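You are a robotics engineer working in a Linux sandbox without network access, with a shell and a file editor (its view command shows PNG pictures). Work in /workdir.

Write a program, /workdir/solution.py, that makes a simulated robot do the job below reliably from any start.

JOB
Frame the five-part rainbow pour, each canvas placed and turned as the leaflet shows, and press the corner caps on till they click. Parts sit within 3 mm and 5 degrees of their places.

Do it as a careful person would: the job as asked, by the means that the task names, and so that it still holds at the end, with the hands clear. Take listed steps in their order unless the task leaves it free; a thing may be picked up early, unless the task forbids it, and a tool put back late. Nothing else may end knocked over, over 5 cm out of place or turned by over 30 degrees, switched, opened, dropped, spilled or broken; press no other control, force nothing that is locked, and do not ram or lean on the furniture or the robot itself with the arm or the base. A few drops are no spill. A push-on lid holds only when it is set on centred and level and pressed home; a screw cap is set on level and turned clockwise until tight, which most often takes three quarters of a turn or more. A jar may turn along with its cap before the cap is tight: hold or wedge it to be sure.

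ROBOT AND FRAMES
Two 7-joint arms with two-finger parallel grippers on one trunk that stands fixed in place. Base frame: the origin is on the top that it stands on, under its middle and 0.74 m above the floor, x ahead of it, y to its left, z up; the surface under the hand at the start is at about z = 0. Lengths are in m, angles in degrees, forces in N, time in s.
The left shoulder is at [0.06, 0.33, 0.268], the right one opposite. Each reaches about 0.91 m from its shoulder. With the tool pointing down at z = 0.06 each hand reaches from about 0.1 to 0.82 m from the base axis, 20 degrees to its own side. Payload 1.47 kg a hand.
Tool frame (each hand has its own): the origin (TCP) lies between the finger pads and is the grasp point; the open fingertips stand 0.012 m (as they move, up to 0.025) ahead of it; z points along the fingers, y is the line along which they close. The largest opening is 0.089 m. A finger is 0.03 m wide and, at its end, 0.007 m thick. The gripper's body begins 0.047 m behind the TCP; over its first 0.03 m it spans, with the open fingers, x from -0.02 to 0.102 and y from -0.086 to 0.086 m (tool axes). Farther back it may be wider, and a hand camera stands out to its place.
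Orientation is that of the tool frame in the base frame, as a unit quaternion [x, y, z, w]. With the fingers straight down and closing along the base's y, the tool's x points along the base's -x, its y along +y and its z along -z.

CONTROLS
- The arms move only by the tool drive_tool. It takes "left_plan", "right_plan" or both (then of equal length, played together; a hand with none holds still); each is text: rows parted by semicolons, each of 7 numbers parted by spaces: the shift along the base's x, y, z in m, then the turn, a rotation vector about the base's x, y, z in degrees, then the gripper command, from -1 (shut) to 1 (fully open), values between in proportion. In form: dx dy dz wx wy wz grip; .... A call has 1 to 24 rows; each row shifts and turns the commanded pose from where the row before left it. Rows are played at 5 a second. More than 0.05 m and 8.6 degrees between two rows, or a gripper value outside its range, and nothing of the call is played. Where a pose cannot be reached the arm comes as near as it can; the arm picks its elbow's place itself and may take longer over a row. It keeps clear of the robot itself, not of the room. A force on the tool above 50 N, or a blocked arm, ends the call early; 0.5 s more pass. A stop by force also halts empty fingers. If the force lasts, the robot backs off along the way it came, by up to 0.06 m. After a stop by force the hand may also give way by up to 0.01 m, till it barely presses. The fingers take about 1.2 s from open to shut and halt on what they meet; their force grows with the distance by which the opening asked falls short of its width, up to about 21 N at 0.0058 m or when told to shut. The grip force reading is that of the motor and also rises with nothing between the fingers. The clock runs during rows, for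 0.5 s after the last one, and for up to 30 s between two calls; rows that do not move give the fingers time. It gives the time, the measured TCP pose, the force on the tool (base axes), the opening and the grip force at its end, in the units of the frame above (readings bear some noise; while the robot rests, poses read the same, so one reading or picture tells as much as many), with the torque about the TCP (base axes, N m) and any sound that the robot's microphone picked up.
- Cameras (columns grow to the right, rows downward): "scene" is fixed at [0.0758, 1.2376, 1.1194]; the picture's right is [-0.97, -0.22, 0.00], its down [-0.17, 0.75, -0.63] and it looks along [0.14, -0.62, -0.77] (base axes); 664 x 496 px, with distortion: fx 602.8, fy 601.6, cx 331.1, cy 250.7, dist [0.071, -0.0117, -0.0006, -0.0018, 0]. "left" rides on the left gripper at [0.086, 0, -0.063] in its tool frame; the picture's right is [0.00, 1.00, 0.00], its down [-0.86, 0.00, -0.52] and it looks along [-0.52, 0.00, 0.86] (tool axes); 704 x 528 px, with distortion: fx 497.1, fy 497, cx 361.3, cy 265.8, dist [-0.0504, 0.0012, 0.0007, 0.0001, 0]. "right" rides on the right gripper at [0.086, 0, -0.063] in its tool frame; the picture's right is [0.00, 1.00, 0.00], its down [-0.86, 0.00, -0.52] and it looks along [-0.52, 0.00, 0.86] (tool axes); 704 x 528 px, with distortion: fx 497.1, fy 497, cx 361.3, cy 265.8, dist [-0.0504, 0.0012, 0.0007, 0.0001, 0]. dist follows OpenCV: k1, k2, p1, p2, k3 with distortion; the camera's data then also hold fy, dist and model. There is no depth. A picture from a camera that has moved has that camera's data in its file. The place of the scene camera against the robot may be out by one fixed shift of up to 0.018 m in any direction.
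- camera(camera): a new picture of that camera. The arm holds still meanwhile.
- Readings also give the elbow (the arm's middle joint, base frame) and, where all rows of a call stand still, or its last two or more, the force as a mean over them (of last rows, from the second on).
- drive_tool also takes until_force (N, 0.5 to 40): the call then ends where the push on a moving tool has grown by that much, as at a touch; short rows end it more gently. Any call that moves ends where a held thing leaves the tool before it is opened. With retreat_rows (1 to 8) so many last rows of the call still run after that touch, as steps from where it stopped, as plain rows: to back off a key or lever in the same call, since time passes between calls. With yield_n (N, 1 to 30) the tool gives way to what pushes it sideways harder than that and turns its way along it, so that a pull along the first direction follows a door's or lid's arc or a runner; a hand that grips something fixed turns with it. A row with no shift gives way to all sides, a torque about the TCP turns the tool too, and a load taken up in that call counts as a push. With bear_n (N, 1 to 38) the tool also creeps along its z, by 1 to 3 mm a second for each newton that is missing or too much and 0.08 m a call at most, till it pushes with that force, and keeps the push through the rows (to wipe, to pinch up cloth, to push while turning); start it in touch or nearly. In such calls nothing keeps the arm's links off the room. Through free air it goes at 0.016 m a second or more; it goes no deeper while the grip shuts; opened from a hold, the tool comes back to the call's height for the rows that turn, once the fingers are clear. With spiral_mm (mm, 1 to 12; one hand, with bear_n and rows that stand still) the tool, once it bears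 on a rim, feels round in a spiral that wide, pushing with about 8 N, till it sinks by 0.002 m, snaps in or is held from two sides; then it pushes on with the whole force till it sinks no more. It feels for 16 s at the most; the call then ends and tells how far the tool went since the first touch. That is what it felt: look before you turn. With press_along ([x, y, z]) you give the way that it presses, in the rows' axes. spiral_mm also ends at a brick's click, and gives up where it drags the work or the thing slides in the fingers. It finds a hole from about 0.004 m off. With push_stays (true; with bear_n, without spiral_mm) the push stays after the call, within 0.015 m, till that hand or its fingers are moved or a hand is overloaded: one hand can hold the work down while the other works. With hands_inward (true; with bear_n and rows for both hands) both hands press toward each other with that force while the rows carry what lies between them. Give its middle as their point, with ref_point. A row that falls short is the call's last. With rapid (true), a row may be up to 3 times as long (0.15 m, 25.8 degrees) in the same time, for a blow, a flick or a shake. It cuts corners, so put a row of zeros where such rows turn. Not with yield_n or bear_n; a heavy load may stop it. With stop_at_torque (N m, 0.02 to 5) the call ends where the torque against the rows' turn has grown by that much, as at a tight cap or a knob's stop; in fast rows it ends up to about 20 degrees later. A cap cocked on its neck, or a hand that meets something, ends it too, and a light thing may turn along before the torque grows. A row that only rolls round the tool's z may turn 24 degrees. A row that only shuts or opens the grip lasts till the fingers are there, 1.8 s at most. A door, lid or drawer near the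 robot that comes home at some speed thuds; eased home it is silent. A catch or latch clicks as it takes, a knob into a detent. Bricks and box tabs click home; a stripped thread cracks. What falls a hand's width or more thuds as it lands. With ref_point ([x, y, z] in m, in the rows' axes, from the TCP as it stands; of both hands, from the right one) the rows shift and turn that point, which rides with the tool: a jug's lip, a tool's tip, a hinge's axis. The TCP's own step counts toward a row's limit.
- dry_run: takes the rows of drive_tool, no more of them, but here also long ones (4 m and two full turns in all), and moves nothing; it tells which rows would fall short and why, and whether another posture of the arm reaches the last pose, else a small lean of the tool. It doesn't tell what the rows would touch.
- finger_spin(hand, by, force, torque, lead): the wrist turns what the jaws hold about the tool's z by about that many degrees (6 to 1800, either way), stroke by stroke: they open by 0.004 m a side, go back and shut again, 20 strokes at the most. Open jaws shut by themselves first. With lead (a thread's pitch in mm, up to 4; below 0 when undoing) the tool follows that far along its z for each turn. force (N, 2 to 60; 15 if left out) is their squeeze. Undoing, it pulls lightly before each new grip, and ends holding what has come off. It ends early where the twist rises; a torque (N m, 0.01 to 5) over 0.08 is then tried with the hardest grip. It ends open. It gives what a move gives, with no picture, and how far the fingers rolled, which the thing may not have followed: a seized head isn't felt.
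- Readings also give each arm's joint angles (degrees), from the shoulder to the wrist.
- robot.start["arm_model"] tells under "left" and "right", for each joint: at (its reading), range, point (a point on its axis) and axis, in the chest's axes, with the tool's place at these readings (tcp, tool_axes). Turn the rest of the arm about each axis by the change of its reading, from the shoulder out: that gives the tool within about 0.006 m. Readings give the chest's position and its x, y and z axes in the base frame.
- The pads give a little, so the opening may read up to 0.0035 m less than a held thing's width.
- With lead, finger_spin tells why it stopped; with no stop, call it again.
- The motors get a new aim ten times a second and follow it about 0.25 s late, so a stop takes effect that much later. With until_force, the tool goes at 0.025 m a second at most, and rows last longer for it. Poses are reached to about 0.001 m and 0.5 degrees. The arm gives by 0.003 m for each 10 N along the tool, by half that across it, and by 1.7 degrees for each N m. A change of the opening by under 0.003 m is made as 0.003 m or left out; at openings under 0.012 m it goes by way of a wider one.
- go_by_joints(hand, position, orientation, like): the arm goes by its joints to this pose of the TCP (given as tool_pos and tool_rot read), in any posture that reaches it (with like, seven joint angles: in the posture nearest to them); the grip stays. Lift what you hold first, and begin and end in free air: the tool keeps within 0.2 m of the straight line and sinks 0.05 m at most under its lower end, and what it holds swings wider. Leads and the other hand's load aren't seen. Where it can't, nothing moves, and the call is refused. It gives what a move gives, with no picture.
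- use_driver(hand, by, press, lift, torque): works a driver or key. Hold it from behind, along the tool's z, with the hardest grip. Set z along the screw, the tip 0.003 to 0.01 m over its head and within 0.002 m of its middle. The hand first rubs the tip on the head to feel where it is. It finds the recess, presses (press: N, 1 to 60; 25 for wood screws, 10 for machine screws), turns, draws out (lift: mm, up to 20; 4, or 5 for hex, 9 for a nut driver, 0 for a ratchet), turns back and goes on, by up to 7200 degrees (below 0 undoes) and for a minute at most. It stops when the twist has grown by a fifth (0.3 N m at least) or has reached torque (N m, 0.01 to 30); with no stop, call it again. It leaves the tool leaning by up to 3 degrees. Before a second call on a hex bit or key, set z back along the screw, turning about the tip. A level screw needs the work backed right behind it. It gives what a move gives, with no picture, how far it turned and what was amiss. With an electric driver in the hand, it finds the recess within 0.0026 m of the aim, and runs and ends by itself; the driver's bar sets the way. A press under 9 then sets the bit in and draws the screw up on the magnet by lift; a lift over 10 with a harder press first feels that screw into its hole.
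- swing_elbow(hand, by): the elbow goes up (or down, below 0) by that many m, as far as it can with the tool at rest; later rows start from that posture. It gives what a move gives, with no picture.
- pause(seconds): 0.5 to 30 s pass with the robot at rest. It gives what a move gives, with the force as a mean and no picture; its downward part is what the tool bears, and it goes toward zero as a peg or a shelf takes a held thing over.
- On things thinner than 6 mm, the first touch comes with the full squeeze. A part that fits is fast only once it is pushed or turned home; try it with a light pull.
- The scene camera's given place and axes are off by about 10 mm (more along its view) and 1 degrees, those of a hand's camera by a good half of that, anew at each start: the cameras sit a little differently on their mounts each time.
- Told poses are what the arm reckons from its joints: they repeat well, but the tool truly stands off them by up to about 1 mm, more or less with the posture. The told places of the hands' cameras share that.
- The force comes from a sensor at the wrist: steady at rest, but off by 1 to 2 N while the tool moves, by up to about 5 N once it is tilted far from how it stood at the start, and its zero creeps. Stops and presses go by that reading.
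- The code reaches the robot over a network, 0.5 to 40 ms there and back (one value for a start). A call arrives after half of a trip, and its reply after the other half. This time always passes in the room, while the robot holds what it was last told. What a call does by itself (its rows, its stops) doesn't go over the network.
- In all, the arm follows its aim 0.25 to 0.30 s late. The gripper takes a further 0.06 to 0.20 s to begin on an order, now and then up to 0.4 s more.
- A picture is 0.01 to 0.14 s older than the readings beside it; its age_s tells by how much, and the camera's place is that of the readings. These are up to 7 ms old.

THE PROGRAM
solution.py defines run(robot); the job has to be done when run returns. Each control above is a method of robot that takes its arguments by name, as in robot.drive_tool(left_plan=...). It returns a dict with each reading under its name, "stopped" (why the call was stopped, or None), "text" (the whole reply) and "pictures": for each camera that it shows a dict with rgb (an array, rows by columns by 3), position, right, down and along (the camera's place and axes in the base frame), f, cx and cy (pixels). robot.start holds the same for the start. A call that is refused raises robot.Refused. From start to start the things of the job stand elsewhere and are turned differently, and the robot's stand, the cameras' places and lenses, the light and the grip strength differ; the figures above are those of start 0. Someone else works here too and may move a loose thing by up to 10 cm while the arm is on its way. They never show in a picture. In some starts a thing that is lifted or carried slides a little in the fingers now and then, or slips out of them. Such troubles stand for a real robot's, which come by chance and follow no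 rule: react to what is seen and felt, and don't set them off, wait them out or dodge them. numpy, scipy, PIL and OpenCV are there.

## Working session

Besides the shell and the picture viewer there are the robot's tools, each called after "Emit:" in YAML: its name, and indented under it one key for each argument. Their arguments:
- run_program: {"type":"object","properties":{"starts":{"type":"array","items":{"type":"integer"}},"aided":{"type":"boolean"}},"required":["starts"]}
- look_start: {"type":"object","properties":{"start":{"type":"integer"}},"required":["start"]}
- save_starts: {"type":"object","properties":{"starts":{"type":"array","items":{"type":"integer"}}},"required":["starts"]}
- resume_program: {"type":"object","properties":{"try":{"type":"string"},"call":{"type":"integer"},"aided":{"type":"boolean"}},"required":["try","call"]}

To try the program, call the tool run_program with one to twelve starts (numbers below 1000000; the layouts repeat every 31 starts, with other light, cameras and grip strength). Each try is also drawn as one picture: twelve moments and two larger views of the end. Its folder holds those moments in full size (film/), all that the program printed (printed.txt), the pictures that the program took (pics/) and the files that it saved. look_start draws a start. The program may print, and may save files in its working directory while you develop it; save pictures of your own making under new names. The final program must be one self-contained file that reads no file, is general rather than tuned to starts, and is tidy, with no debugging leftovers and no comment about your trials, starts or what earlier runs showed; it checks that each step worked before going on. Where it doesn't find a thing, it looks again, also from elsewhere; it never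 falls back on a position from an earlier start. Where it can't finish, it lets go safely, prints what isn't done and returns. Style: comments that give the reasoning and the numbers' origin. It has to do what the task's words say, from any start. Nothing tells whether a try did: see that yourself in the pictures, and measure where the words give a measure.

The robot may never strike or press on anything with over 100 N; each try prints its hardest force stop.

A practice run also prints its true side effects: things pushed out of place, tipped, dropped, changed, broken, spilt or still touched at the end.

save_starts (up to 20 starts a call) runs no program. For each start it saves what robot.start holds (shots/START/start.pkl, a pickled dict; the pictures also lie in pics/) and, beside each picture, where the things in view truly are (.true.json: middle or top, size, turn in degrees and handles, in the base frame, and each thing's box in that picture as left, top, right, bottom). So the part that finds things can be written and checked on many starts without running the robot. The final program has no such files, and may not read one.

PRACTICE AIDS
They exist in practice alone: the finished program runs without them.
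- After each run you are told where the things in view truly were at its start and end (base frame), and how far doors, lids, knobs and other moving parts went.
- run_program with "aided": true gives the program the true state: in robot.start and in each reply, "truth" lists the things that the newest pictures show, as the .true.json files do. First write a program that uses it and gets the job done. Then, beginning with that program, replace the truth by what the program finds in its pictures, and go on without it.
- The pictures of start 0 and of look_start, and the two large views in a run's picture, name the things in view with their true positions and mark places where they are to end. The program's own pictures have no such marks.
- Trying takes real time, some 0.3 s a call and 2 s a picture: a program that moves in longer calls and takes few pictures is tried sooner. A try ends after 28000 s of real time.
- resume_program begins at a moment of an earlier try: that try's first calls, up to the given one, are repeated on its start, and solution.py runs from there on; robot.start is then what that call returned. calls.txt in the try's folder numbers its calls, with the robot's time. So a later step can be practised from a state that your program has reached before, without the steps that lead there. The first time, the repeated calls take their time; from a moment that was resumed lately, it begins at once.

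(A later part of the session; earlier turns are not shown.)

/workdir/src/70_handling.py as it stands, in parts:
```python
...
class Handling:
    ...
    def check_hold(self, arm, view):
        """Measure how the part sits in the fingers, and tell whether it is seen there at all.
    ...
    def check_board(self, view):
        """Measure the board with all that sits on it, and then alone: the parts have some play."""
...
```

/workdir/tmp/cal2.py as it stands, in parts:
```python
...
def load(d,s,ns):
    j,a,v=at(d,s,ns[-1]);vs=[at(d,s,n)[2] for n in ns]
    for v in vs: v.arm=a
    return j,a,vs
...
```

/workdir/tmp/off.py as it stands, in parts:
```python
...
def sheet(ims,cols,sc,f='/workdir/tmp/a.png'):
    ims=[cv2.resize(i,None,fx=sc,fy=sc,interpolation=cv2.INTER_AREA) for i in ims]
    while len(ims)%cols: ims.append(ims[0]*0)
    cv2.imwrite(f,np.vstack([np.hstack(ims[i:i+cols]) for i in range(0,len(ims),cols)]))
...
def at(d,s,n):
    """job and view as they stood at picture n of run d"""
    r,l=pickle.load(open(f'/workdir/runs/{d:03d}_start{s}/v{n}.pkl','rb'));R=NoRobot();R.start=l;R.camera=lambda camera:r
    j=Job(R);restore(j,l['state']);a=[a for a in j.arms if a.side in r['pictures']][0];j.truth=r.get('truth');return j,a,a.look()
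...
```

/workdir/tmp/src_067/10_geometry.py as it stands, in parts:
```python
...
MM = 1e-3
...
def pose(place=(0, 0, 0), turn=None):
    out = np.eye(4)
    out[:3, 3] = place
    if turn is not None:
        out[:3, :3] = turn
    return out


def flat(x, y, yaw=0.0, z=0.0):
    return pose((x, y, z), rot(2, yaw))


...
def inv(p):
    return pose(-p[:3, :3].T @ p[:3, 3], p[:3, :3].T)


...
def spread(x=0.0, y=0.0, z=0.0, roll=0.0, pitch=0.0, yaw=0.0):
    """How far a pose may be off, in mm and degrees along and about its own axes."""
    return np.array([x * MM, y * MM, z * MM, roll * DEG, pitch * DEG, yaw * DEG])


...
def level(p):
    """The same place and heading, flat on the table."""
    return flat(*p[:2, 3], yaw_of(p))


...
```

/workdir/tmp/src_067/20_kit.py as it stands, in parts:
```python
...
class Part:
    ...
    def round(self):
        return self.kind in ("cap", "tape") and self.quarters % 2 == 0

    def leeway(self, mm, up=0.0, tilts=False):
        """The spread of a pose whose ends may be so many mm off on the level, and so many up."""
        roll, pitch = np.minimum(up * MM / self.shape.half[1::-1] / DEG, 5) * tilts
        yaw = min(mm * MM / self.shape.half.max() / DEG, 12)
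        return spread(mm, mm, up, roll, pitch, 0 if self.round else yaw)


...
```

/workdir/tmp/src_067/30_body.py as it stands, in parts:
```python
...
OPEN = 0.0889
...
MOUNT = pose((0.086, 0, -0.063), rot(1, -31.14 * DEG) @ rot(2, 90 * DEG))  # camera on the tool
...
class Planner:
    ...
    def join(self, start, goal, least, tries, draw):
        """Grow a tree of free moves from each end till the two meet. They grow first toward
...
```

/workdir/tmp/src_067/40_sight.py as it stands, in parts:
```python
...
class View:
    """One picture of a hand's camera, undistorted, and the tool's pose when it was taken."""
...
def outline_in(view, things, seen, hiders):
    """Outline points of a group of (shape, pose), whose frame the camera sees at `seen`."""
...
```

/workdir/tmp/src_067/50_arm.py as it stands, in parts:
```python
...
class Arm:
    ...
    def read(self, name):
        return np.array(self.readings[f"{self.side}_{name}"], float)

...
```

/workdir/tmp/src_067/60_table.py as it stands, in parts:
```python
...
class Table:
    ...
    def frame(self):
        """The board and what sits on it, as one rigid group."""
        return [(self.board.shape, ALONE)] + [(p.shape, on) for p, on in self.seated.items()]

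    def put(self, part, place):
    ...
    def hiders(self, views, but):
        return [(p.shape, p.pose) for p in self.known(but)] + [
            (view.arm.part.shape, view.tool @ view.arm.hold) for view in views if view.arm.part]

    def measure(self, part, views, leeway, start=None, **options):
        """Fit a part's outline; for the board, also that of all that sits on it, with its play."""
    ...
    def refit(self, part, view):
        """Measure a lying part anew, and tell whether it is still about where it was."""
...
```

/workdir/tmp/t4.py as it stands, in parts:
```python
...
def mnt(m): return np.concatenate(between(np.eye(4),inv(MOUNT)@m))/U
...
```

View /workdir/runs/069_start104/film.png

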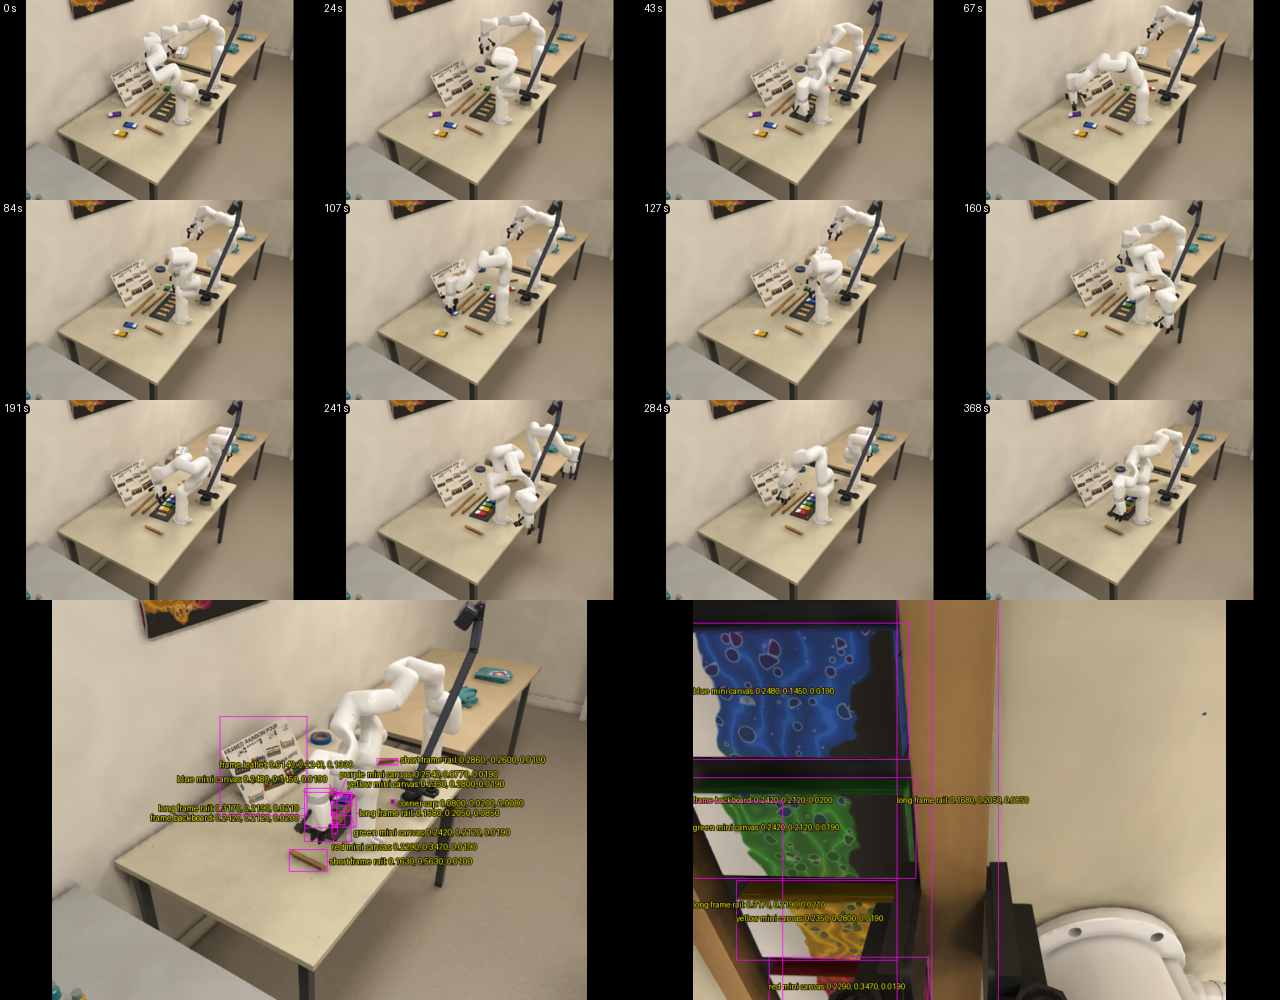

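```bash
cd /workdir && cat > tmp/t26.py <<'E'
import sys,json;__name__='x';exec(open('/workdir/tmp/t4.py').read())
def trace(*a): print(*a)
for n in range(48,52):
    j,a,v=at(68,104,n);print(n,a.side,a.part and a.part.name,a.pose[:3,3]/MM)
def filepic(f,a,width):
    pic=json.load(open(f+'.json'));pic['rgb']=cv2.imread(f+'.png')[...,::-1]
    tool=pose(pic['position'],np.array([pic[k] for k in ('right','down','along')]).T)@inv(MOUNT)
    a.readings[a.side+'_tool_pos']=tool[:3,3];a.readings[a.side+'_tool_rot']=Rotation.from_matrix(tool[:3,:3]).as_quat();a.readings[a.side+'_grip_width']=width
    return View(pic,a)
j,a,v0=at(68,104,49);T=j.table
v=filepic('/workdir/runs/069_start104/pics/266_right',a,a.width);print(v.tool[:3,3]/MM,v0.tool[:3,3]/MM)
ims=[]
for w in (v0,v):
    r=T.measure(T.board,[w],spread(2,2,.5,yaw=.4),level(T.board.pose));print(r.share,(r.pose-T.board.pose)[:3,3]/MM)
    im=w.rgb[...,::-1].copy()
    for p in outline_in(w,[(s,r.pose@on) for s,on in T.frame()],inv(w.camera),T.hiders([w],[T.board,*T.seated]))[1]: cv2.circle(im,tuple(np.rint(p).astype(int)),1,(0,255,0),-1)
    ims.append(im)
sheet(ims,2,1)
E
python3 tmp/t26.py; grep -n ' board \|alone\|==' runs/068_start104/log.txt | sed -n '/long rail right/,+8p' | cut -c1-150
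```

```text
48 right None [369.6 222.6  97. ]
49 right long rail [170.9 184.7 107.9]
50 right long rail [171.9 184.9  86.1]
51 right None [168.8 184.4 108.7]
[168.91 184.21 106.27] [170.9 184.7 107.9]
0.8350359989609362 [ 0.51 -0.51 -0.11]
0.835560753412076 [-1.69 -0.18 -0.85]
95:   v46 == long rail right 3.74 1.50
97:   v49 board 0.78 [ 0.42 -0.34 -0.03 -0.2 ]
98:   v49 alone 0.00 [0. 0. 0. 0.] [244.08 211.22   0.46] -84.62
100:   v50 board 0.83 [-0.3   0.41 -0.1   0.1 ]
101:   v50 alone 0.00 [0. 0. 0. 0.] [243.78 211.63   0.35] -84.52
109:   v51 board 0.66 [-0.97 -0.39  0.08  0.01]
110:   v51 alone 0.00 [0. 0. 0. 0.] [242.81 211.24   0.44] -84.51
121:   v54 == short rail left 0.29 0.00
123:   v56 board 0.95 [-0.47 -0.03  0.44  0.07]
```

```bash
cd /workdir && cat src/40_sight.py
```

```text
# ---------------------------------------------------------------- seeing
# A thing is first found by its colours, to a few mm, and then measured by its outline.

# Colour classes, as bits. Hue and strength are the angle and length of (log R/G, log G/B) less
# the table's own, which takes out the light and the camera's cast. NEW marks a colour that is
# looked for where no known thing accounts for it, OLD the pixels where one does.
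PLAIN, DARK, WOOD, RED, YELLOW, GREEN, BLUE, PURPLE, OLD, HIDDEN, NEW = (1 << k for k in range(11))
ANY = HIDDEN - 1
PAINTS = dict(zip(COLOURS, (RED, YELLOW, GREEN, BLUE, PURPLE)))
HUES = {WOOD: (56, 14, 0.2, 0.85), RED: (-10, 26, 0.5, 9), YELLOW: (82, 17, 0.45, 9),
        GREEN: (138, 30, 0.45, 9), BLUE: (234, 24, 0.5, 9), PURPLE: (294, 24, 0.55, 9)}
# Where each canvas's colour meets its black and its white end: y in mm at its left, middle, right.
WAVES = {"red": ((-30, -33, -33), (20, 13, 17)), "yellow": ((-34, -39, -30), (16, 18, 20)),
         "green": ((-20, -24, -20), (26, 32, 35)), "blue": ((-21, -31, -40), (28, 22, 23)),
         "purple": ((-40, -42, -39), (21, 19, 19))}
BALL = unit(np.array([d for d in itertools.product((-1, 0, 1), repeat=3) if any(d)]))


class View:
    """One picture of a hand's camera, undistorted, and the tool's pose when it was taken."""

    def __init__(self, picture, arm):
        self.arm = arm
        # The camera's axes are told with more digits than the tool's, the tool's place steadier.
        axes = Rotation.from_matrix(np.array([picture[k] for k in ("right", "down", "along")]).T)
        self.tool = pose(arm.pose[:3, 3], axes.as_matrix() @ MOUNT[:3, :3].T)
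        self.lens = np.array([[picture["f"], 0, picture["cx"]], [0, picture["fy"], picture["cy"]],
                              [0, 0, 1]])
        self.size = picture["rgb"].shape[1::-1]
        maps = cv2.initUndistortRectifyMap(self.lens, np.array(picture["dist"], float), None,
                                           self.lens, self.size, cv2.CV_32FC1)
        self.rgb = cv2.remap(np.ascontiguousarray(picture["rgb"]), *maps, cv2.INTER_CUBIC)
        self.framed = ~self.cover([carry(self.tool, piece) for piece in fingers(arm.width).pieces],
                                  5 if arm.calibrated else 35)
        self.framed[:3] = self.framed[-3:] = self.framed[:, :3] = self.framed[:, -3:] = False
        self.balls = np.vstack([arm.balls()[:-9], arm.other.balls()])  # less the camera's own hand
        self.radii = 1.25 * np.append(RADII[:-9], RADII)

    def shown(self):
        """Mask of the pixels in which no part of the robot stands."""
        ring = rot(2, np.arange(12) * 30 * DEG)[:, :, 0]
        solids = [c + r * BALL for c, r in zip(self.balls, self.radii)]
        solids += [np.vstack([(x, y, z) + (r + 0.008) * ring for z in ends])
                   for x, y, r, *ends in POSTS]
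        return self.framed & ~self.cover(solids, 3)

    def sees(self, points):
        """Whether points lie in the picture, with neither robot nor leaflet in front of them."""
        eye = self.camera[:3, 3]
        rays, balls = points - eye, self.balls - eye
        along = np.clip(rays @ balls.T / norm(rays)[:, None] ** 2, 0, 1)
        nearest = along[..., None] * rays[:, None]
        return (self.lookup(self.framed, self.pixels(points))
                & (norm(nearest - balls) > self.radii).all(1)
                & (self.arm.room.gaps(np.linspace(points, eye, 12)[1:], False).min(0) > 0.002))

    @property
    def camera(self):
        return self.tool @ self.arm.mount

    def project(self, points):
        """Pixels of points in the camera's frame; what is behind it lands far outside."""
        flat_points = points[..., :2] / np.maximum(points[..., 2:], 0.005)
        return flat_points * self.lens.diagonal()[:2] + self.lens[:2, 2]

    def pixels(self, points):
        return self.project(carry(inv(self.camera), points))

    def ground(self, pixels, z):
        """Where the pixels' rays meet the level z."""
        rays = np.append(pixels, np.ones((len(pixels), 1)), 1) @ np.linalg.inv(self.lens).T
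        rays, eye = rays @ self.camera[:3, :3].T, self.camera[:3, 3]
        return eye + rays * (z - eye[2]) / np.minimum(rays[:, 2:], -0.05)

    def lookup(self, image, pixels):
        at = np.clip(np.rint(pixels), 0, np.array(self.size) - 1).astype(int)
        return image[at[..., 1], at[..., 0]]

    def cover(self, solids, margin):
        """Mask of the pixels that convex solids, each given by its corners, stand in."""
        mask, camera = np.zeros(self.size[::-1], np.uint8), inv(self.camera)
        for corners in solids:
            seen = carry(camera, corners)
            if seen[:, 2].max() > 0.02:
                pixels = np.clip(self.project(seen), -20000, 20000).astype(np.int32)
                cv2.fillConvexPoly(mask, cv2.convexHull(pixels), 1)
        return cv2.dilate(mask, np.ones((2 * margin + 1,) * 2, np.uint8)) > 0

    def classes(self):
        """Each pixel's colour classes."""
        log = np.log(cv2.GaussianBlur(self.rgb.astype(np.float32), (0, 0), 1) + 4)
        tint, light = log[..., :2] - log[..., 1:], log.max(2)
        usable = self.shown if self.shown.mean() > 0.05 else self.framed
        some = 4 * np.argwhere(usable[::4, ::4])[:, ::-1]  # narrowed down to the bare table
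        ahead = norm(self.ground(some, 0) - (0.3, 0, 0))
        some = some[ahead <= np.percentile(ahead, 70)]  # leaves out most of floor and wall
        some = some[self.lookup(light, some) >= np.percentile(self.lookup(light, some), 45)]
        tint = tint - np.median(self.lookup(tint, some), 0)
        light = light - np.median(self.lookup(light, some))
        hue, strength = np.arctan2(tint[..., 1], tint[..., 0]) / DEG, norm(tint)
        out = np.where((light < -0.6) & (strength < 0.4), DARK, 0)
        for bit, (middle, width, weakest, strongest) in HUES.items():
            out[(np.abs(wrap(hue - middle, 360)) < width) & (strength > weakest)
                & (strength < strongest)] |= bit
        out[out == DARK | WOOD] = WOOD
        return np.where(self.shown, np.maximum(out, PLAIN), HIDDEN).astype(np.uint16)

    def edges(self, pixels, normals, reach):
        """The four clearest edges along each normal: how far off and how clear (0 to 1) each is."""
        image = cv2.GaussianBlur(self.rgb.astype(np.float32), (0, 0), 0.6)
        steps = np.arange(-reach - 1.5, reach + 1.6, 0.5)
        line = pixels[:, None] + steps[:, None] * normals[:, None]
        aside = normals[:, None, ::-1] * (1, -1)
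        profile = sum(cv2.remap(image, (line + k * aside).astype(np.float32), None, cv2.INTER_CUBIC)
                      for k in (-1.5, 0, 1.5)) / 3
        slope = norm(profile[:, 2:] - profile[:, :-2])
        before, here, after = slope[:, :-2], slope[:, 1:-1], slope[:, 2:]
        peak = (here > before) & (here >= after) & self.lookup(self.framed, line[:, 2:-2])
        place = steps[2:-2] + 0.25 * (before - after) / np.minimum(before - 2 * here + after, -1e-6)
        height = np.maximum(here - 2.5, 0) * peak  # the grain makes slopes of up to 2.5 levels
        best = np.argsort(-height, 1)[:, :4]
        height = np.take_along_axis(height, best, 1)
        return np.take_along_axis(place * peak, best, 1), height / (height + 6)


Fit = collections.namedtuple("Fit", "pose share mount")
SHARP = 0.7  # pixels by which a found edge may miss the true one


def outline_in(view, things, seen, hiders):
    """Outline points of a group of (shape, pose), whose frame the camera sees at `seen`."""
    eye, found = inv(seen)[:3, 3], []
    for shape, place in things:
        far = max(norm(carry(place, shape.centre) - eye) - norm(shape.half), abs(eye[2]), 0.06)
        points, outward = shape.outline(carry(inv(place), eye), min(0.012 * far, 0.004))
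        found.append((carry(place, points), outward @ place[:3, :3].T))
    points, outward = (np.concatenate(column) for column in zip(*found))
    keep = view.sees(carry(view.camera @ seen, points))
    points, outward = points[keep], outward[keep]
    for group, grow in ((things, -0.3 * MM), (hiders, 1.5 * MM)):
        for shape, place in group:
            keep = ~shape.hides(carry(inv(place), eye), carry(inv(place), points), grow)
            points, outward = points[keep], outward[keep]
    pixels = view.project(carry(seen, points))
    out, along = (view.project(carry(seen, points + 1e-4 * d)) - pixels
                  for d in (outward, unit(np.cross(outward, points - eye))))
    normals = unit(along[:, ::-1] * (1, -1))
    return points, pixels, normals * np.sign(np.sum(normals * out, 1))[:, None], outward


def settle(slopes, places, clear, offset, tries):
    """The step, in units of the spread, that puts most outline points on edges, and which ones.

    Several random first guesses are each drawn to their nearest edges by least squares with an
    ever narrower kernel, and the best end is taken: shadows and neighbours make false edges.
    """
    count = slopes.shape[1]
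    steps = np.random.default_rng(0).normal(size=(tries, count)) * (np.arange(tries) > 0)[:, None]
    widest = max(0.25 * norm(slopes).max(), 2) if tries > 1 else 1.5
    for width in np.geomspace(widest, SHARP, 9):
        miss = places - (steps @ slopes.T)[..., None]
        pull = clear / (1 + (miss / width) ** 2) ** 2
        nearest = pull.argmax(2)[..., None]
        miss, pull = (np.take_along_axis(v, nearest, 2)[..., 0] for v in (miss, pull))
        weight = pull / (2 * width) ** 2  # neighbouring points err alike, so each counts less
        normal = (slopes.T * weight[:, None]) @ slopes + np.eye(count)
        wanted = (weight * miss) @ slopes - steps - offset
        steps = steps + np.linalg.solve(normal, wanted[..., None])[..., 0]
    best = np.argmax(pull.sum(1) - 0.5 * np.sum((steps + offset) ** 2, 1))
    return steps[best], pull[best] > 0.08


def fit(views, things, start, leeway, hiders=(), mount_leeway=spread(), sway=0.0, blur=0.15 * MM):
    """Measure the pose of a rigid group of (shape, pose), and if asked the camera's mount too.

    hiders are other (shape, pose) in the base frame. sway is by how many degrees each view may
    point off its told way, blur by how much the group's pieces may be out of place in it. The
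    result's share is the part of the outline that lies on edges, for the worse of its two
    directions: a rail's long sides alone would fit anywhere along it.
    """
    scale = np.concatenate([leeway, mount_leeway] + [spread(roll=sway, pitch=sway)] * len(views))
    free = np.diag(scale)[scale > 0]
    x = np.zeros(len(free))

    def seen(view, at):
        moved, mount, *swayed = (at @ free).reshape(-1, 6)
        return inv(view.camera @ nudge(mount + swayed[views.index(view)])) @ start @ nudge(moved)

    for tries in (48, 1, 1):
        found = []
        local = [(shape, inv(start @ nudge(x @ free)) @ place) for shape, place in hiders]
        for view in views:
            points, pixels, normals, outward = outline_in(view, things, seen(view, x), local)
            if len(points) >= 8:
                nudged = [view.project(carry(seen(view, x + 0.01 * d), points))
                          for d in np.eye(len(x))]
                slopes = np.sum((np.array(nudged) - pixels) * normals, 2).T / 0.01
                depth = np.median(carry(seen(view, x), points)[:, 2])
                coarse = max(1, blur * view.lens[0, 0] / depth / SHARP)
                reach = max(4 * coarse, min(2.5 * norm(slopes).max(), 70) * (tries > 1))
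                places, clear = view.edges(pixels, normals, reach)
                found.append((slopes / coarse, places / coarse, clear, outward))
        if not found:
            return Fit(start, 0.0, np.eye(4))
        *columns, outward = (np.concatenate(column) for column in zip(*found))
        step, on_edge = settle(*columns, x, tries)
        x = x + step
    facing = unit(outward[:, :2]) ** 2
    share = min((on_edge @ facing + on_edge.mean()) / (facing.sum(0) + 1))
    return Fit(start @ nudge(x @ free), share, nudge((x @ free)[6:]))


def colours(part):
    """The colours that a part may show. In the shade, brass and yellow paint look like wood."""
    own = DARK | YELLOW if part.kind == "board" else pattern(part)[0][0]
    return own | WOOD if own & YELLOW else own


def pattern(part):
    """What a part looks like: groups of (classes, points). The first is its own colour."""
    other = ANY & ~WOOD
    if part.kind == "canvas":
        paint, across = PAINTS[part.colour], span(0.021, 7)
        low, high = (MM * np.interp(across, across[::3], wave) for wave in WAVES[part.colour])

        def band(start, end, rows):
            return np.array([(x, y, 0.016) for ys in np.linspace(start, end, rows)
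                             for x, y in zip(across, ys)])

        return [(paint, band(low + 5 * MM, high - 5 * MM, 5)),
                (DARK | paint, grid(across, (-0.048, -0.044), 0.016)),
                (PLAIN, band(high + 6 * MM, 0.046, 3)),
                (ANY & ~paint, grid((-0.035, 0.035), span(0.02, 5), 0.008)),
                (ANY & ~DARK & ~paint | HIDDEN, grid(across, (-0.056, -0.061), 0.008))]
    if part.kind == "board":
        blocks = np.arange(-2, 3) * PITCH
        return [(DARK, np.vstack([grid(span(0.17, 12), (-0.078, -0.056, 0.056, 0.078), BOARD_TOP),
                                  grid((-0.19, -0.168, 0.168, 0.19), span(0.05, 5), BOARD_TOP)])),
                (ANY & ~DARK, grid(span(0.18, 12), (-0.095, 0.095), 0.005)),
                *((ANY & ~DARK | HIDDEN, grid(x, span(0.07, 7), 0.005)) for x in (-0.206, 0.206)),
                *((DARK | HIDDEN, grid(x, span(0.05, 5), BOARD_TOP)) for x in (-0.172, 0.172)),
                (DARK, grid(blocks[1:] - PITCH / 2, span(0.03, 5), BOARD_TOP)),
                (ANY & ~DARK, grid(np.add.outer(blocks, (-0.009, 0.009)).ravel(), span(0.025, 3),
                                   BLOCK_TOP))]
    if part.kind in ("cap", "tape"):
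        ring = rot(2, np.arange(16) * 22.5 * DEG)[:, :, 0]
        bit, inner, outer = (YELLOW, 0.005, 0.018) if part.kind == "cap" else (BLUE, 0.051, 0.072)
        return [(bit, inner * ring + 1.6 * part.shape.centre),
                (ANY & ~bit, outer * ring + part.shape.centre)]
    end = part.shape.half[0]
    return [(WOOD, grid(span(end - 0.02, 24), (-0.006, 0.006), 0.012)),
            (other, grid(span(end - 0.02, 12), (-0.02, 0.02), 0.01))] + [
        group for s in (-1, 1) for group in (
            (WOOD, grid(s * (end - np.array([0.005, 0.012, 0.02])), (-0.006, 0.006), 0.01)),
            (other, grid(s * (end + np.array([0.008, 0.014])), span(0.005, 3), 0.01)))]


def is_reversed(view, place):
    """Whether a canvas is seen to be brighter at what should be its black end than at the other."""
    white, black = (carry(place, grid(span(0.018, 5), y, 0.016)) for y in (0.044, -0.044))
    light = [np.median(view.lookup(view.rgb.min(2), view.pixels(end))) for end in (white, black)]
    return view.sees(np.vstack([white, black])).all() and light[1] > light[0]


def leaflet_pattern():
    """The two rows of five colours in the leaflet's large drawings (mm on its face)."""
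    groups = []
    for k, colour in enumerate(COLOURS):
        for x, z in ((78.5 + 24 * k, 55), (-69 + 21.5 * k, 67.5 - 3.1 * k)):
            x, z, _ = MM * grid(x + span(5, 3), z + span(3, 3), 0).T
            groups.append((PAINTS[colour], on_leaflet(x, z)))
    return groups


def patches(view, classes, bits, least, z=0.012):
    """Connected patches of a colour, each as points on the level z and its area (m2)."""
    mask = cv2.morphologyEx((classes & bits > 0).astype(np.uint8), cv2.MORPH_OPEN, np.ones((3, 3)))
    count, names, stats, _ = cv2.connectedComponentsWithStats(mask)
    found = []
    for k in range(1, count):
        if stats[k, cv2.CC_STAT_AREA] >= 20:
            points = view.ground(np.argwhere(names == k)[:, ::-1], z)
            depth = carry(inv(view.camera), points)[:, 2]
            area = np.sum(depth ** 3) / view.lens[0, 0] ** 2 / (view.camera[2, 3] - z)
            if area > least and depth.min() < 1.0:
                found.append((points, area))
    return found


def match(pictures, groups, guesses, lifted=False):
    """The pose near the guesses at which a pattern fits best, and each group's share.

    pictures are (view, classes), guesses (x, y, z, roll, pitch, yaw). The best dozen are jolted
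    at random, less and less; only a lifted thing may leave the table.
    """
    points = np.concatenate([p for _, p in groups])
    wanted = np.concatenate([np.full(len(p), bits) for bits, p in groups])
    member = np.concatenate([np.tile(row / len(p), (len(p), 1))
                             for row, (_, p) in zip(np.eye(len(groups)), groups)])
    size, draw = np.abs(points[:, :2]).max(0), np.random.default_rng(0)
    scale = (max(1, 12 * size[0]), 1, lifted, *(lifted * (size[::-1] > 0.03) / size[::-1] / 2),
             1 / size.max())
    for step in [*np.repeat((0.016, 0.008, 0.005, 0.003, 0.002), 1 + 3 * lifted), 0.0]:
        turns = rot(2, guesses[:, 5]) @ rot(1, guesses[:, 4]) @ rot(0, guesses[:, 3])
        placed = points @ np.swapaxes(turns, 1, 2) + guesses[:, None, :3]
        shares = np.mean([view.lookup(classes, view.pixels(placed)) & wanted > 0
                          for view, classes in pictures], 0) @ member
        order = np.argsort(0.3 * norm(guesses[:, 3:5]) - shares.sum(1) - shares[:, 0])[:12]
        place, share = pose(guesses[order[0], :3], turns[order[0]]), shares[order[0]]
        jolts = draw.normal(size=(12, 24, 6)) * draw.random((12, 24, 1)) * step * scale
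        jolts[..., :3] = jolts[..., :3] @ rot(2, -guesses[order, 5])
        guesses = np.vstack([guesses[order], (guesses[order, None] + jolts).reshape(-1, 6)])
    return place, share


def guesses_in(points):
    """First guesses for a part in a patch: along the lines between random pairs of its points."""
    a, b = points[np.random.default_rng(0).integers(len(points), size=(2, min(len(points), 1200)))]
    return np.column_stack([(a + b)[:, :2] / 2, 0 * a, np.arctan2(*(a - b).T[1::-1])])


def spot_leaflet(view):
    """The leaflet's likeliest pose, and how many of the ten colours of its pattern show there.

    First guesses come from a red and a blue patch that are three drawn canvases apart.
    """
    groups, guesses = leaflet_pattern(), []
    reds, blues = ([p.mean(0) for p, area in patches(view, view.classes, bit, 4e-5, 0.052)
                    if area < 1.2e-3] for bit in (RED, BLUE))
    for red, blue in itertools.product(reds, blues):
        if abs(norm(blue - red) - 0.072) < 0.012:
            yaw = np.arctan2(*(blue - red)[1::-1])
            guesses.append((*(red - rot(2, yaw) @ groups[0][1].mean(0))[:2], 0, 0, 0, yaw))
    if not guesses:
        return None, 0
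    place, share = match([(view, view.classes)], groups, np.repeat(guesses, 12, 0))
    return place, np.sum(share > 0.6)


# Least area (m2) of a part's own colour: about half of what it shows from straight above.
LEAST_AREA = {"board": 0.004, "canvas": 0.0009, "long rail": 0.003, "short rail": 0.0014,
              "cap": 0.0001, "tape": 0.002}


def spot(view, classes, part, groups):
    """Poses at which the picture shows a part, and the middles of its colour's other patches."""
    found, unexplained = [], []
    for points, area in patches(view, classes, groups[0][0], LEAST_AREA[part.kind] / 3):
        if part.kind == "cap" and area > 8 * LEAST_AREA["cap"]:
            continue
        if area > LEAST_AREA[part.kind]:
            place, share = match([(view, classes)], groups, guesses_in(points))
            if share.min() > 0.45 and share.mean() > 0.8:
                found.append(place)
                continue
        unexplained.append(np.median(points, 0))
    return found, unexplained
```

```bash
cd /workdir && cat >> tmp/t26.py <<'E'
print('--');j,a,v0=at(68,104,49);T=j.table;print(mnt(a.mount))
v=filepic('/workdir/runs/069_start104/pics/266_right',a,a.width)
print(j.hands.check_hold(a,v),mnt(a.mount));j.hands.check_board(v)
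E
python3 tmp/t26.py | sed -n '/^--/,$p'; ls runs/069_start104/pics/*.png | xargs -n1 basename | sed 's/.png//' | tr '\n' ' '; echo; sed -n '88,112p' runs/068_start104/log.txt | cut -c1-130; cat tmp/dev_head.py tmp/e_job.py
```

```text
--
[ 3.92 -2.89 -2.87 -0.23 -0.21 -0.3 ]
hold 0.9999999999999993 [-0.   -0.   -0.63  0.    0.15  0.01]
True [ 3.96 -2.89 -2.87 -0.23 -0.21 -0.45]
board 0.8100369927499809 [-1.78 -0.01 -0.72 -0.05]
alone 0.0 [0. 0. 0. 0.] [241.87 211.56  -0.23] -84.47171041545148
000_left 000_right 000_scene 006_left 008_left 011_left 013_left 015_left 018_left 020_left 023_left 025_left 032_right 034_right 036_right 039_right 041_right 045_left 047_right 050_right 052_left 058_left 074_left 076_left 085_left 087_left 100_left 102_left 110_left 115_right 128_right 130_right 138_right 147_left 157_left 159_left 167_left 170_left 182_left 184_left 192_left 196_left 198_left 200_left 208_right 216_right 224_left 227_left 235_left 237_left 249_left 254_right 258_right 266_right 
   v45 peck 0 10.20 [  0.07  -0.11 -10.39] [0.12 0.19 0.2 ] 0.04
   v45 down [0.11 0.15 0.41]
   v46 board 0.94 [ 0.25 -0.07  0.22  0.04]
   v46 alone 1.00 [-0.06  0.03  0.02 -0.02] [243.66 211.57   0.49] -84.42
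   v46 seat long rail 1.00 [ 0.07  0.01 -0.37  0.    0.    0.03]
   v46 advance call 209 t 284.20
   v46 relay? 3.74 0.00 3.26
   v46 == long rail right 3.74 1.50
   v49 hold 1.00 [-0.    0.    0.08 -0.   -0.04  0.01]
   v49 board 0.78 [ 0.42 -0.34 -0.03 -0.2 ]
   v49 alone 0.00 [0. 0. 0. 0.] [244.08 211.22   0.46] -84.62
   v50 hold 1.00 [-0.   -0.    0.03 -0.   -0.01  0.  ]
   v50 board 0.83 [-0.3   0.41 -0.1   0.1 ]
   v50 alone 0.00 [0. 0. 0. 0.] [243.78 211.63   0.35] -84.52
   v50 above [-0.29  0.37] 0.10
   v50 peck 0 2.20 [-0.45  0.2  -2.7 ] [-0.26  0.43 -0.3 ] -0.05
   v50 peck 0 4.20 [-0.23  0.01 -4.57] [-0.37  0.34  0.  ] -0.05
   v50 peck 0 6.20 [ 0.1   0.09 -6.27] [-0.47  0.35 -0.2 ] -0.05
   v50 peck 0 8.20 [ 0.13 -0.1  -8.77] [-0.3   0.03 -0.2 ] -0.02
   v50 peck 0 10.20 [  0.32  -0.12 -11.07] [-0.28  0.23 -0.1 ] -0.05
   v50 down [-0.22  0.03  0.63]
   v51 board 0.66 [-0.97 -0.39  0.08  0.01]
   v51 alone 0.00 [0. 0. 0. 0.] [242.81 211.24   0.44] -84.51
   v51 seat long rail 1.00 [ 0.04  0.    0.2   0.    0.   -0.05]
   v51 advance call 240 t 326.00

# ======== DEV
import pickle, time
np.set_printoptions(precision=2, suppress=True, linewidth=200)
TRUTH={};NV=[0];JOB=[]
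def allparts(t): return [t.board,t.tape]+t.parts
def dump(j):
    P=allparts(j.table);ix=lambda p:None if p is None else P.index(p)
    return dict(parts=[(p.pose,p.last_seen,p.quarters) for p in P],seated={ix(p):o for p,o in j.table.seated.items()},top=j.table.top,room=dict(j.room.__dict__),surveyed=j.surveyed,
      arms=[dict(mount=a.mount,calibrated=a.calibrated,aim=a.aim,opening=a.opening,hold=a.hold,part=ix(a.part),refused=list(a.refused)) for a in j.arms],seats=[(ix(s.part),s.pressed,s.checked) for st in j.steps for s in st])
def restore(j,d):
    P=allparts(j.table);ob=lambda i:None if i is None else P[i]
    for p,(a,b,*q) in zip(P,d['parts']):
        p.pose,p.last_seen=a,b
        if q and q[0]: p.tip(q[0])
    j.table.seated={P[i]:o for i,o in d['seated'].items()};j.table.top=d['top'];j.room.__dict__.update(d['room']);j.room.leaflet is None or j.room.set_leaflet(j.room.leaflet);j.room.widen([p.pose[:3,3] for p in j.table.parts if p.pose is not None] or [UP]);'open' in d['room'] and j.room.widen(d['top']);j.surveyed=d['surveyed']
    for a,x in zip(j.arms,d['arms']): a.__dict__.update(x);a.part=ob(x['part'])
    for s,(i,pr,*c) in zip([s for st in j.steps for s in st],d['seats']): s.part,s.pressed,s.checked=ob(i),pr,bool(c and c[0])
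def tname(t): return t['name'].replace(' mini','').replace('frame ','').replace('corner ','').replace('backboard','board').replace('masking ','')
class Spy:
    def __init__(s,r): s.r=r;s.start=r.start;s.Refused=r.Refused;s.last=r.start;s.n=0
    def __getattr__(s,k):
        def f(**a):
            try: r=getattr(s.r,k)(**a)
            except s.Refused as e: print('   REFUSED',k,np.round(a.get('position',0),3),np.round(a.get('like',0)),'from',s.last[a.get('hand','left')+'_joint angles'],str(e)[:200]);raise
            s.n+=1
            if k=='camera':
                pickle.dump((r,dict(s.last,state=dump(JOB[0]) if JOB else None,call=s.n)),open(f'v{NV[0]}.pkl','wb'));NV[0]+=1
                for t in r.get('truth') or []: TRUTH[tname(t),tuple(t['centre'])]=t
            else:
                s.last=r;h=a.get('hand') or ('left' if 'left_plan' in a else 'right')
                open('moves.txt','a').write(' '.join(map(str,(s.n,r['clock'],k[:5],h[0],r[h+'_tool_pos'],'w',r[h+'_grip_width'],'g',r[h+'_grip_force'],'F',r[h+'_force'],r.get('heard') or '',(r['stopped'] or '')[:70])))+'\n')
            return r
        return f
def setup(robot):
    robot=Spy(robot);room=Room();rd=dict(robot.start);arms=[Arm(robot,s,room,rd) for s in('left','right')];arms[0].other,arms[1].other=arms[::-1]
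    room.widen([a.pose[:3,3] for a in arms]);return robot,room,arms,Table(arms,room)
def report(table):
    o=[]
    for p in [table.board]+table.parts:
        c=[t for (n,_),t in TRUTH.items() if n==p.name]
        if p.pose is None: o.append(p.name+' MISSING')
        elif c:
            e=min(norm(p.pose[:2,3]-t['centre'][:2]) for t in c);o.append('%.1f'%(e/MM) if e<.003 else '%s OFF %.0f'%(p.name,e/MM))
    print('errors',' '.join(o))
def trace(*a): print('   v%d'%(NV[0]-1),*[('%.2f'%x if isinstance(x,float) else x) for x in a])
def begin(robot):
    robot,room,arms,table=setup(robot)
    for a in arms: a.drive(raised(a.aim,max(0.34-a.aim[2,3],0)))
    table.search([table.board])
    for a in arms:
        table.calibrate(a);d=inv(MOUNT)@a.mount;print(d[:3,3]/MM,between(np.eye(4),d)[1]/DEG,table.board.pose[:2,3]/MM,yaw_of(table.board.pose)/DEG)
    table.search(table.parts,reuse=True);print('views',NV[0],'clock',robot.last['clock']);report(table)
    if abs(wrap(yaw_of(table.board.pose)-yaw_of(room.leaflet)))>np.pi/2: table.put(table.board,table.board.pose@flat(0,0,np.pi))
    return robot,room,arms,table
def extra(l): return [x for x in l['text'].split('\n') if not x.startswith(('left_','right_','chest','clock')) and 'allow' not in x]
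def tilt_of(p): return np.arccos(np.clip(p[2, 2], -1, 1))
_run=run;_init=Job.__init__;_adv=Job.advance;STATES={}
def init(j,robot):
    import glob
    _init(j,robot);JOB[:]=[j]
    if robot.start['clock']>1:  # resumed: newest state that was saved at this clock and pose
        for f in sorted(glob.glob('/workdir/runs/*/states.pkl'))[::-1]:
            c=[d for (t,l,r),d in pickle.load(open(f,'rb')).items() if abs(t-robot.start['clock'])<15 and norm(np.array(l+r)-(robot.start['left_tool_pos']+robot.start['right_tool_pos']))<.002]
            if c: restore(j,c[-1]);print('resumed from',f);break
        else: raise SystemExit('no state')
def adv(j):
    l=j.arms[0].readings;STATES[l['clock'],tuple(l['left_tool_pos']),tuple(l['right_tool_pos'])]=dump(j);pickle.dump(STATES,open('states.pkl','wb'))
    trace('advance call',j.arms[0].robot.n,'t',l['clock'])
    try: return _adv(j)
    except (Setback,Knock,j.arms[0].robot.Refused): raise
    except Exception:
        import traceback,sys;traceback.print_exc(file=sys.stdout);raise
Job.__init__=init;Job.advance=adv
def run(robot):
    import io,sys,traceback
    out=sys.stdout;sys.stdout=open('log.txt','w',buffering=1);t=time.process_time()
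    if 'left_tool_pos' not in robot.start: robot.start=robot.pause(seconds=.5)
    try: _run(Spy(robot))
    except Exception: traceback.print_exc(file=sys.stdout)
    sys.stdout=out;L=[l for l in open('log.txt').read().split('\n') if l and not l.startswith(('   v','   REF','A view'))];print('\n'.join(l[:110] for l in L[-3:]),'cpu %.0f'%(time.process_time()-t))
```

```bash
cd /workdir && cat > tmp/t27.py <<'E'
import sys,json;__name__='x';exec(open('/workdir/tmp/t4.py').read())
def trace(*a): print(*a)
def filepic(f,a,width):
    pic=json.load(open(f+'.json'));pic['rgb']=cv2.imread(f+'.png')[...,::-1]
    tool=pose(pic['position'],np.array([pic[k] for k in ('right','down','along')]).T)@inv(MOUNT)
    a.readings[a.side+'_tool_pos']=tool[:3,3];a.readings[a.side+'_tool_rot']=Rotation.from_matrix(tool[:3,:3]).as_quat();a.readings[a.side+'_grip_width']=width
    v=View(pic,a);v.balls=v.balls+10;return v
E
cat > tmp/t28.py <<'E'
exec(open('/workdir/tmp/t27.py').read())
for n in range(8,52):
    r,l=pickle.load(open(f'runs/068_start104/v{n}.pkl','rb'));s=l['state']
    if list(r['pictures'])[0]=='right': print(n,l['call'],np.array(l['right_tool_pos'])/MM,mnt(s['arms'][1]['mount']))
for run in ('067','069'):
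  j,a,_=at(68,104,9);T=j.table;a=j.arms[1];a.mount=MOUNT.copy();a.calibrated=False
  fs=sorted(glob.glob(f'runs/{run}_start104/pics/*right.png'))[1:6];print([f[-13:-10] for f in fs])
  vs=[filepic(f[:-4],a,OPEN) for f in fs];print([(v.tool[:3,3]/MM).round() for v in vs])
  for scale in (1,1,.5):
    r=T.measure(T.board,vs,scale*spread(5,5,yaw=1),mount_leeway=scale*spread(4,4,8,.5,.5),sway=.1);a.mount=a.mount@r.mount;T.board.pose=r.pose
  print(r.share,mnt(a.mount),r.pose[:3,3]/MM)
E
python3 tmp/t28.py
```

```text
9 26 [310.7  91.8 286.1] [0. 0. 0. 0. 0. 0.]
10 28 [236.1  98.5 120.8] [0. 0. 0. 0. 0. 0.]
11 30 [221.1  35.8 120.6] [0. 0. 0. 0. 0. 0.]
12 32 [278.8  75.3 114.3] [0. 0. 0. 0. 0. 0.]
13 34 [294.   31.9 240.5] [0. 0. 0. 0. 0. 0.]
15 39 [247.9 -72.3 308.3] [ 4.4  -2.9  -2.87 -0.23 -0.21  0.  ]
25 90 [411.7 -43.5  92. ] [ 4.4  -2.9  -2.87 -0.23 -0.21  0.  ]
26 101 [255.3 233.1 102.3] [ 4.4  -2.9  -2.87 -0.23 -0.21  0.  ]
27 103 [255.1 232.4  59.5] [ 4.04 -2.9  -2.87 -0.23 -0.21 -0.27]
28 110 [254.9 232.  105.9] [ 3.92 -2.89 -2.87 -0.23 -0.21 -0.3 ]
40 172 [235.3 230.6 108.1] [ 3.92 -2.89 -2.87 -0.23 -0.21 -0.3 ]
41 179 [244.5 210.  108.5] [ 3.92 -2.89 -2.87 -0.23 -0.21 -0.3 ]
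47 214 [358.   93.5  95.8] [ 3.92 -2.89 -2.87 -0.23 -0.21 -0.3 ]
48 217 [369.6 222.6  97. ] [ 3.92 -2.89 -2.87 -0.23 -0.21 -0.3 ]
49 225 [170.9 184.7 107.9] [ 3.92 -2.89 -2.87 -0.23 -0.21 -0.3 ]
50 227 [171.9 184.9  86.1] [ 3.96 -2.89 -2.87 -0.23 -0.21 -0.43]
51 240 [168.8 184.4 108.7] [ 3.97 -2.89 -2.87 -0.23 -0.21 -0.43]
['032', '034', '036', '039', '041']
[array([310.,  91., 286.]), array([236.,  98., 120.]), array([221.,  36., 121.]), array([278.,  75., 115.]), array([293.,  32., 240.])]
0.9365679619642304 [ 4.42 -2.68 -2.68 -0.28 -0.25  0.  ] [235.21 230.93   0.  ]
['032', '034', '036', '039', '041']
[array([310.,  92., 286.]), array([235.,  98., 121.]), array([221.,  36., 120.]), array([278.,  76., 115.]), array([293.,  32., 241.])]
0.9581269350678789 [ 4.22 -2.67 -3.33 -0.26 -0.25  0.  ] [235.25 230.96   0.  ]
```

```bash
cd /workdir && cat > tmp/t28.py <<'E'
exec(open('/workdir/tmp/t27.py').read())
j,a,_=at(68,104,46);T=j.table
v=filepic('runs/069_start104/pics/249_left',a,a.width);j.hands.check_board(v);b69=T.board.pose
j,a,_=at(68,104,47);T=j.table;T.put(T.board,b69)
p=[p for p in T.parts if p.kind=='long rail' and p not in T.seated][0]
for n in (254,258):
    v=filepic(f'runs/069_start104/pics/{n}_right',a,OPEN if n==254 else .022);r=T.measure(p,[v],p.leeway(2.5,.5));print(n,r.share,T.refit(p,v),p.pose[:3,3]/MM,v.tool[:3,3]/MM)
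j,a,v0=at(68,104,49);T=j.table
v=filepic('runs/069_start104/pics/266_right',a,a.width);j.hands.check_hold(a,v)
for dx in (-2,-1,0,1,2):
  o=[]
  for dy in (-2,-1,0,1,2):
    r=T.measure(T.board,[v],spread(2,2,.5,yaw=.4),level(flat(dx*MM,dy*MM)@b69));o.append('%.2f %5.1f %5.1f'%(r.share,*(r.pose-b69)[:2,3]/MM))
  print(' | '.join(o))
E
python3 tmp/t28.py; cat runs/069_start104/pics/266_right.json; echo; cat runs/069_start104/calls.txt | sed -n '205,232p' | tr '\n' ';'
```

```text
board 0.7292553936321712 [-0.9  -1.01 -1.61  0.15]
alone 1.0 [ 0.18  0.02 -0.02 -0.05] [242.75 210.61  -1.38] -84.35307385484236
254 0.9457026427638371 True [368.63 241.85   0.  ] [356.03  93.39  95.05]
258 0.9782608695652174 True [368.   241.84   0.  ] [368.38 222.1   96.35]
hold 0.9999999999999993 [-0.   -0.   -0.63  0.    0.15  0.01]
0.84  -0.9   0.8 | 0.82  -0.9   0.9 | 0.82  -0.9   0.9 | 0.82  -0.9   0.9 | 0.81  -0.9   0.9
0.83  -0.9   0.9 | 0.83  -0.9   0.9 | 0.82  -0.9   0.9 | 0.82  -0.9   0.9 | 0.82  -0.9   1.0
0.80  -0.9   0.8 | 0.83  -0.9   0.9 | 0.82  -0.9   0.9 | 0.56  -2.0   0.8 | 0.56  -2.0   0.8
0.82  -0.9   0.9 | 0.82  -0.9   0.8 | 0.82  -0.9   0.9 | 0.83  -0.9   0.9 | 0.83  -0.9   1.0
0.41   2.0   1.1 | 0.82  -0.9   0.9 | 0.82  -0.9   0.9 | 0.82  -0.9   1.0 | 0.82  -0.9   1.0
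{"position": [0.1774, 0.0985, 0.1691], "right": [-0.995, -0.0995, -0.0011], "down": [-0.0856, 0.8506, 0.5188], "along": [-0.0506, 0.5164, -0.8549], "f": 497.1, "cx": 361.3, "cy": 265.8, "fy": 497.0, "dist": [-0.0504, 0.0012, 0.0007, 0.0001, 0], "model": "radial", "age_s": 0.123}
205 294.2 s drive_tool;206 295.4 s drive_tool;207 296.6 s drive_tool;208 297.8 s drive_tool;209 299.4 s drive_tool;210 300.2 s drive_tool;211 301.2 s drive_tool;212 302.8 s drive_tool;213 302.8 s camera;214 307.1 s go_by_joints;215 310.2 s go_by_joints;216 312.7 s go_by_joints;217 314.1 s drive_tool;218 314.1 s camera;219 316.0 s drive_tool;220 317.2 s go_by_joints;221 317.2 s camera;222 318.6 s drive_tool;223 320.3 s drive_tool;224 321.5 s drive_tool;225 323.6 s drive_tool;226 326.2 s go_by_joints;227 328.0 s go_by_joints;228 329.1 s go_by_joints;229 329.1 s camera;230 360.8 s go_by_joints;231 362.8 s go_by_joints;232 363.8 s go_by_joints;
```

View /workdir/tmp/a.png

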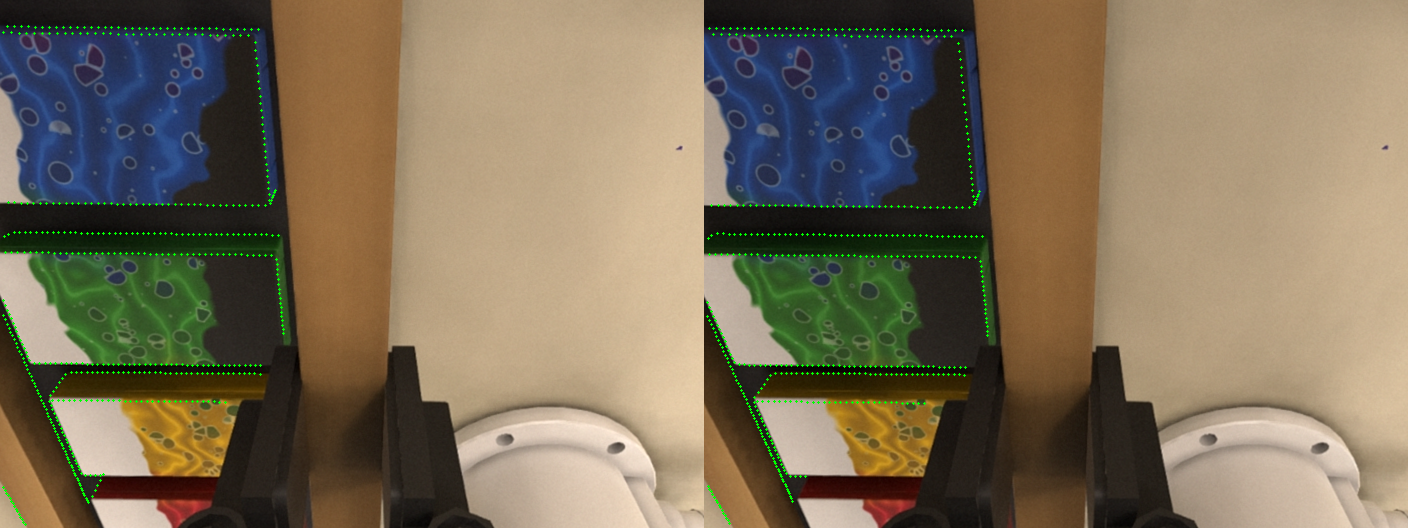

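```bash
cd /workdir; grep -l 'board is no longer' runs/*/printed.txt runs/*/log.txt 2>/dev/null | tr '\n' ' '; echo; grep -l 'no free place' runs/*/printed.txt runs/*/log.txt | tr '\n' ' '; echo; cat runs/0[5-6][0-9]_start*/log.txt | awk '$2=="board"{n++; b=int($3*10); h[b]++} END{print n; for(i=0;i<=10;i++) printf "%d:%d ",i,h[i]; print ""}'; grep -H -A1 ' board 0\.[0-5]' runs/0[5-6][0-9]_start*/log.txt | grep -v '^--' | cut -c6-90 | sed 's/\/log.txt//; s/  */ /g' | head -60
```

```text
runs/034_start1/printed.txt runs/035_start4/printed.txt runs/036_start8/printed.txt runs/069_start104/printed.txt runs/034_start1/log.txt runs/035_start4/log.txt runs/036_start8/log.txt runs/046_start59/log.txt runs/061_start91/log.txt 
runs/069_start104/printed.txt 
1613
0:0 1:0 2:0 3:2 4:0 5:4 6:45 7:214 8:422 9:885 10:41 
054_start72: v53 board 0.58 [ 2.78 1.19 0.04 -0.13]
054_start72- v53 pushed 0.58
059_start86: v63 board 0.57 [ 0.1 0.44 -0.51 0.17]
059_start86- v63 pushed 0.57
061_start91: v89 board 0.37 [0.76 0.87 0.08 0.35]
061_start91- v89 pushed 0.73
061_start91: v118 board 0.37 [-2.19 -1.17 0.39 0.13]
061_start91- v118 pushed 0.36
061_start91: v123 board 0.54 [-1.04 -0.07 0.3 -0.01]
061_start91- v123 pushed 0.66
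061_start91: v371 board 0.56 [ 0.2 -0.06 -0.06 0.08]
061_start91- v371 pushed 0.51
```

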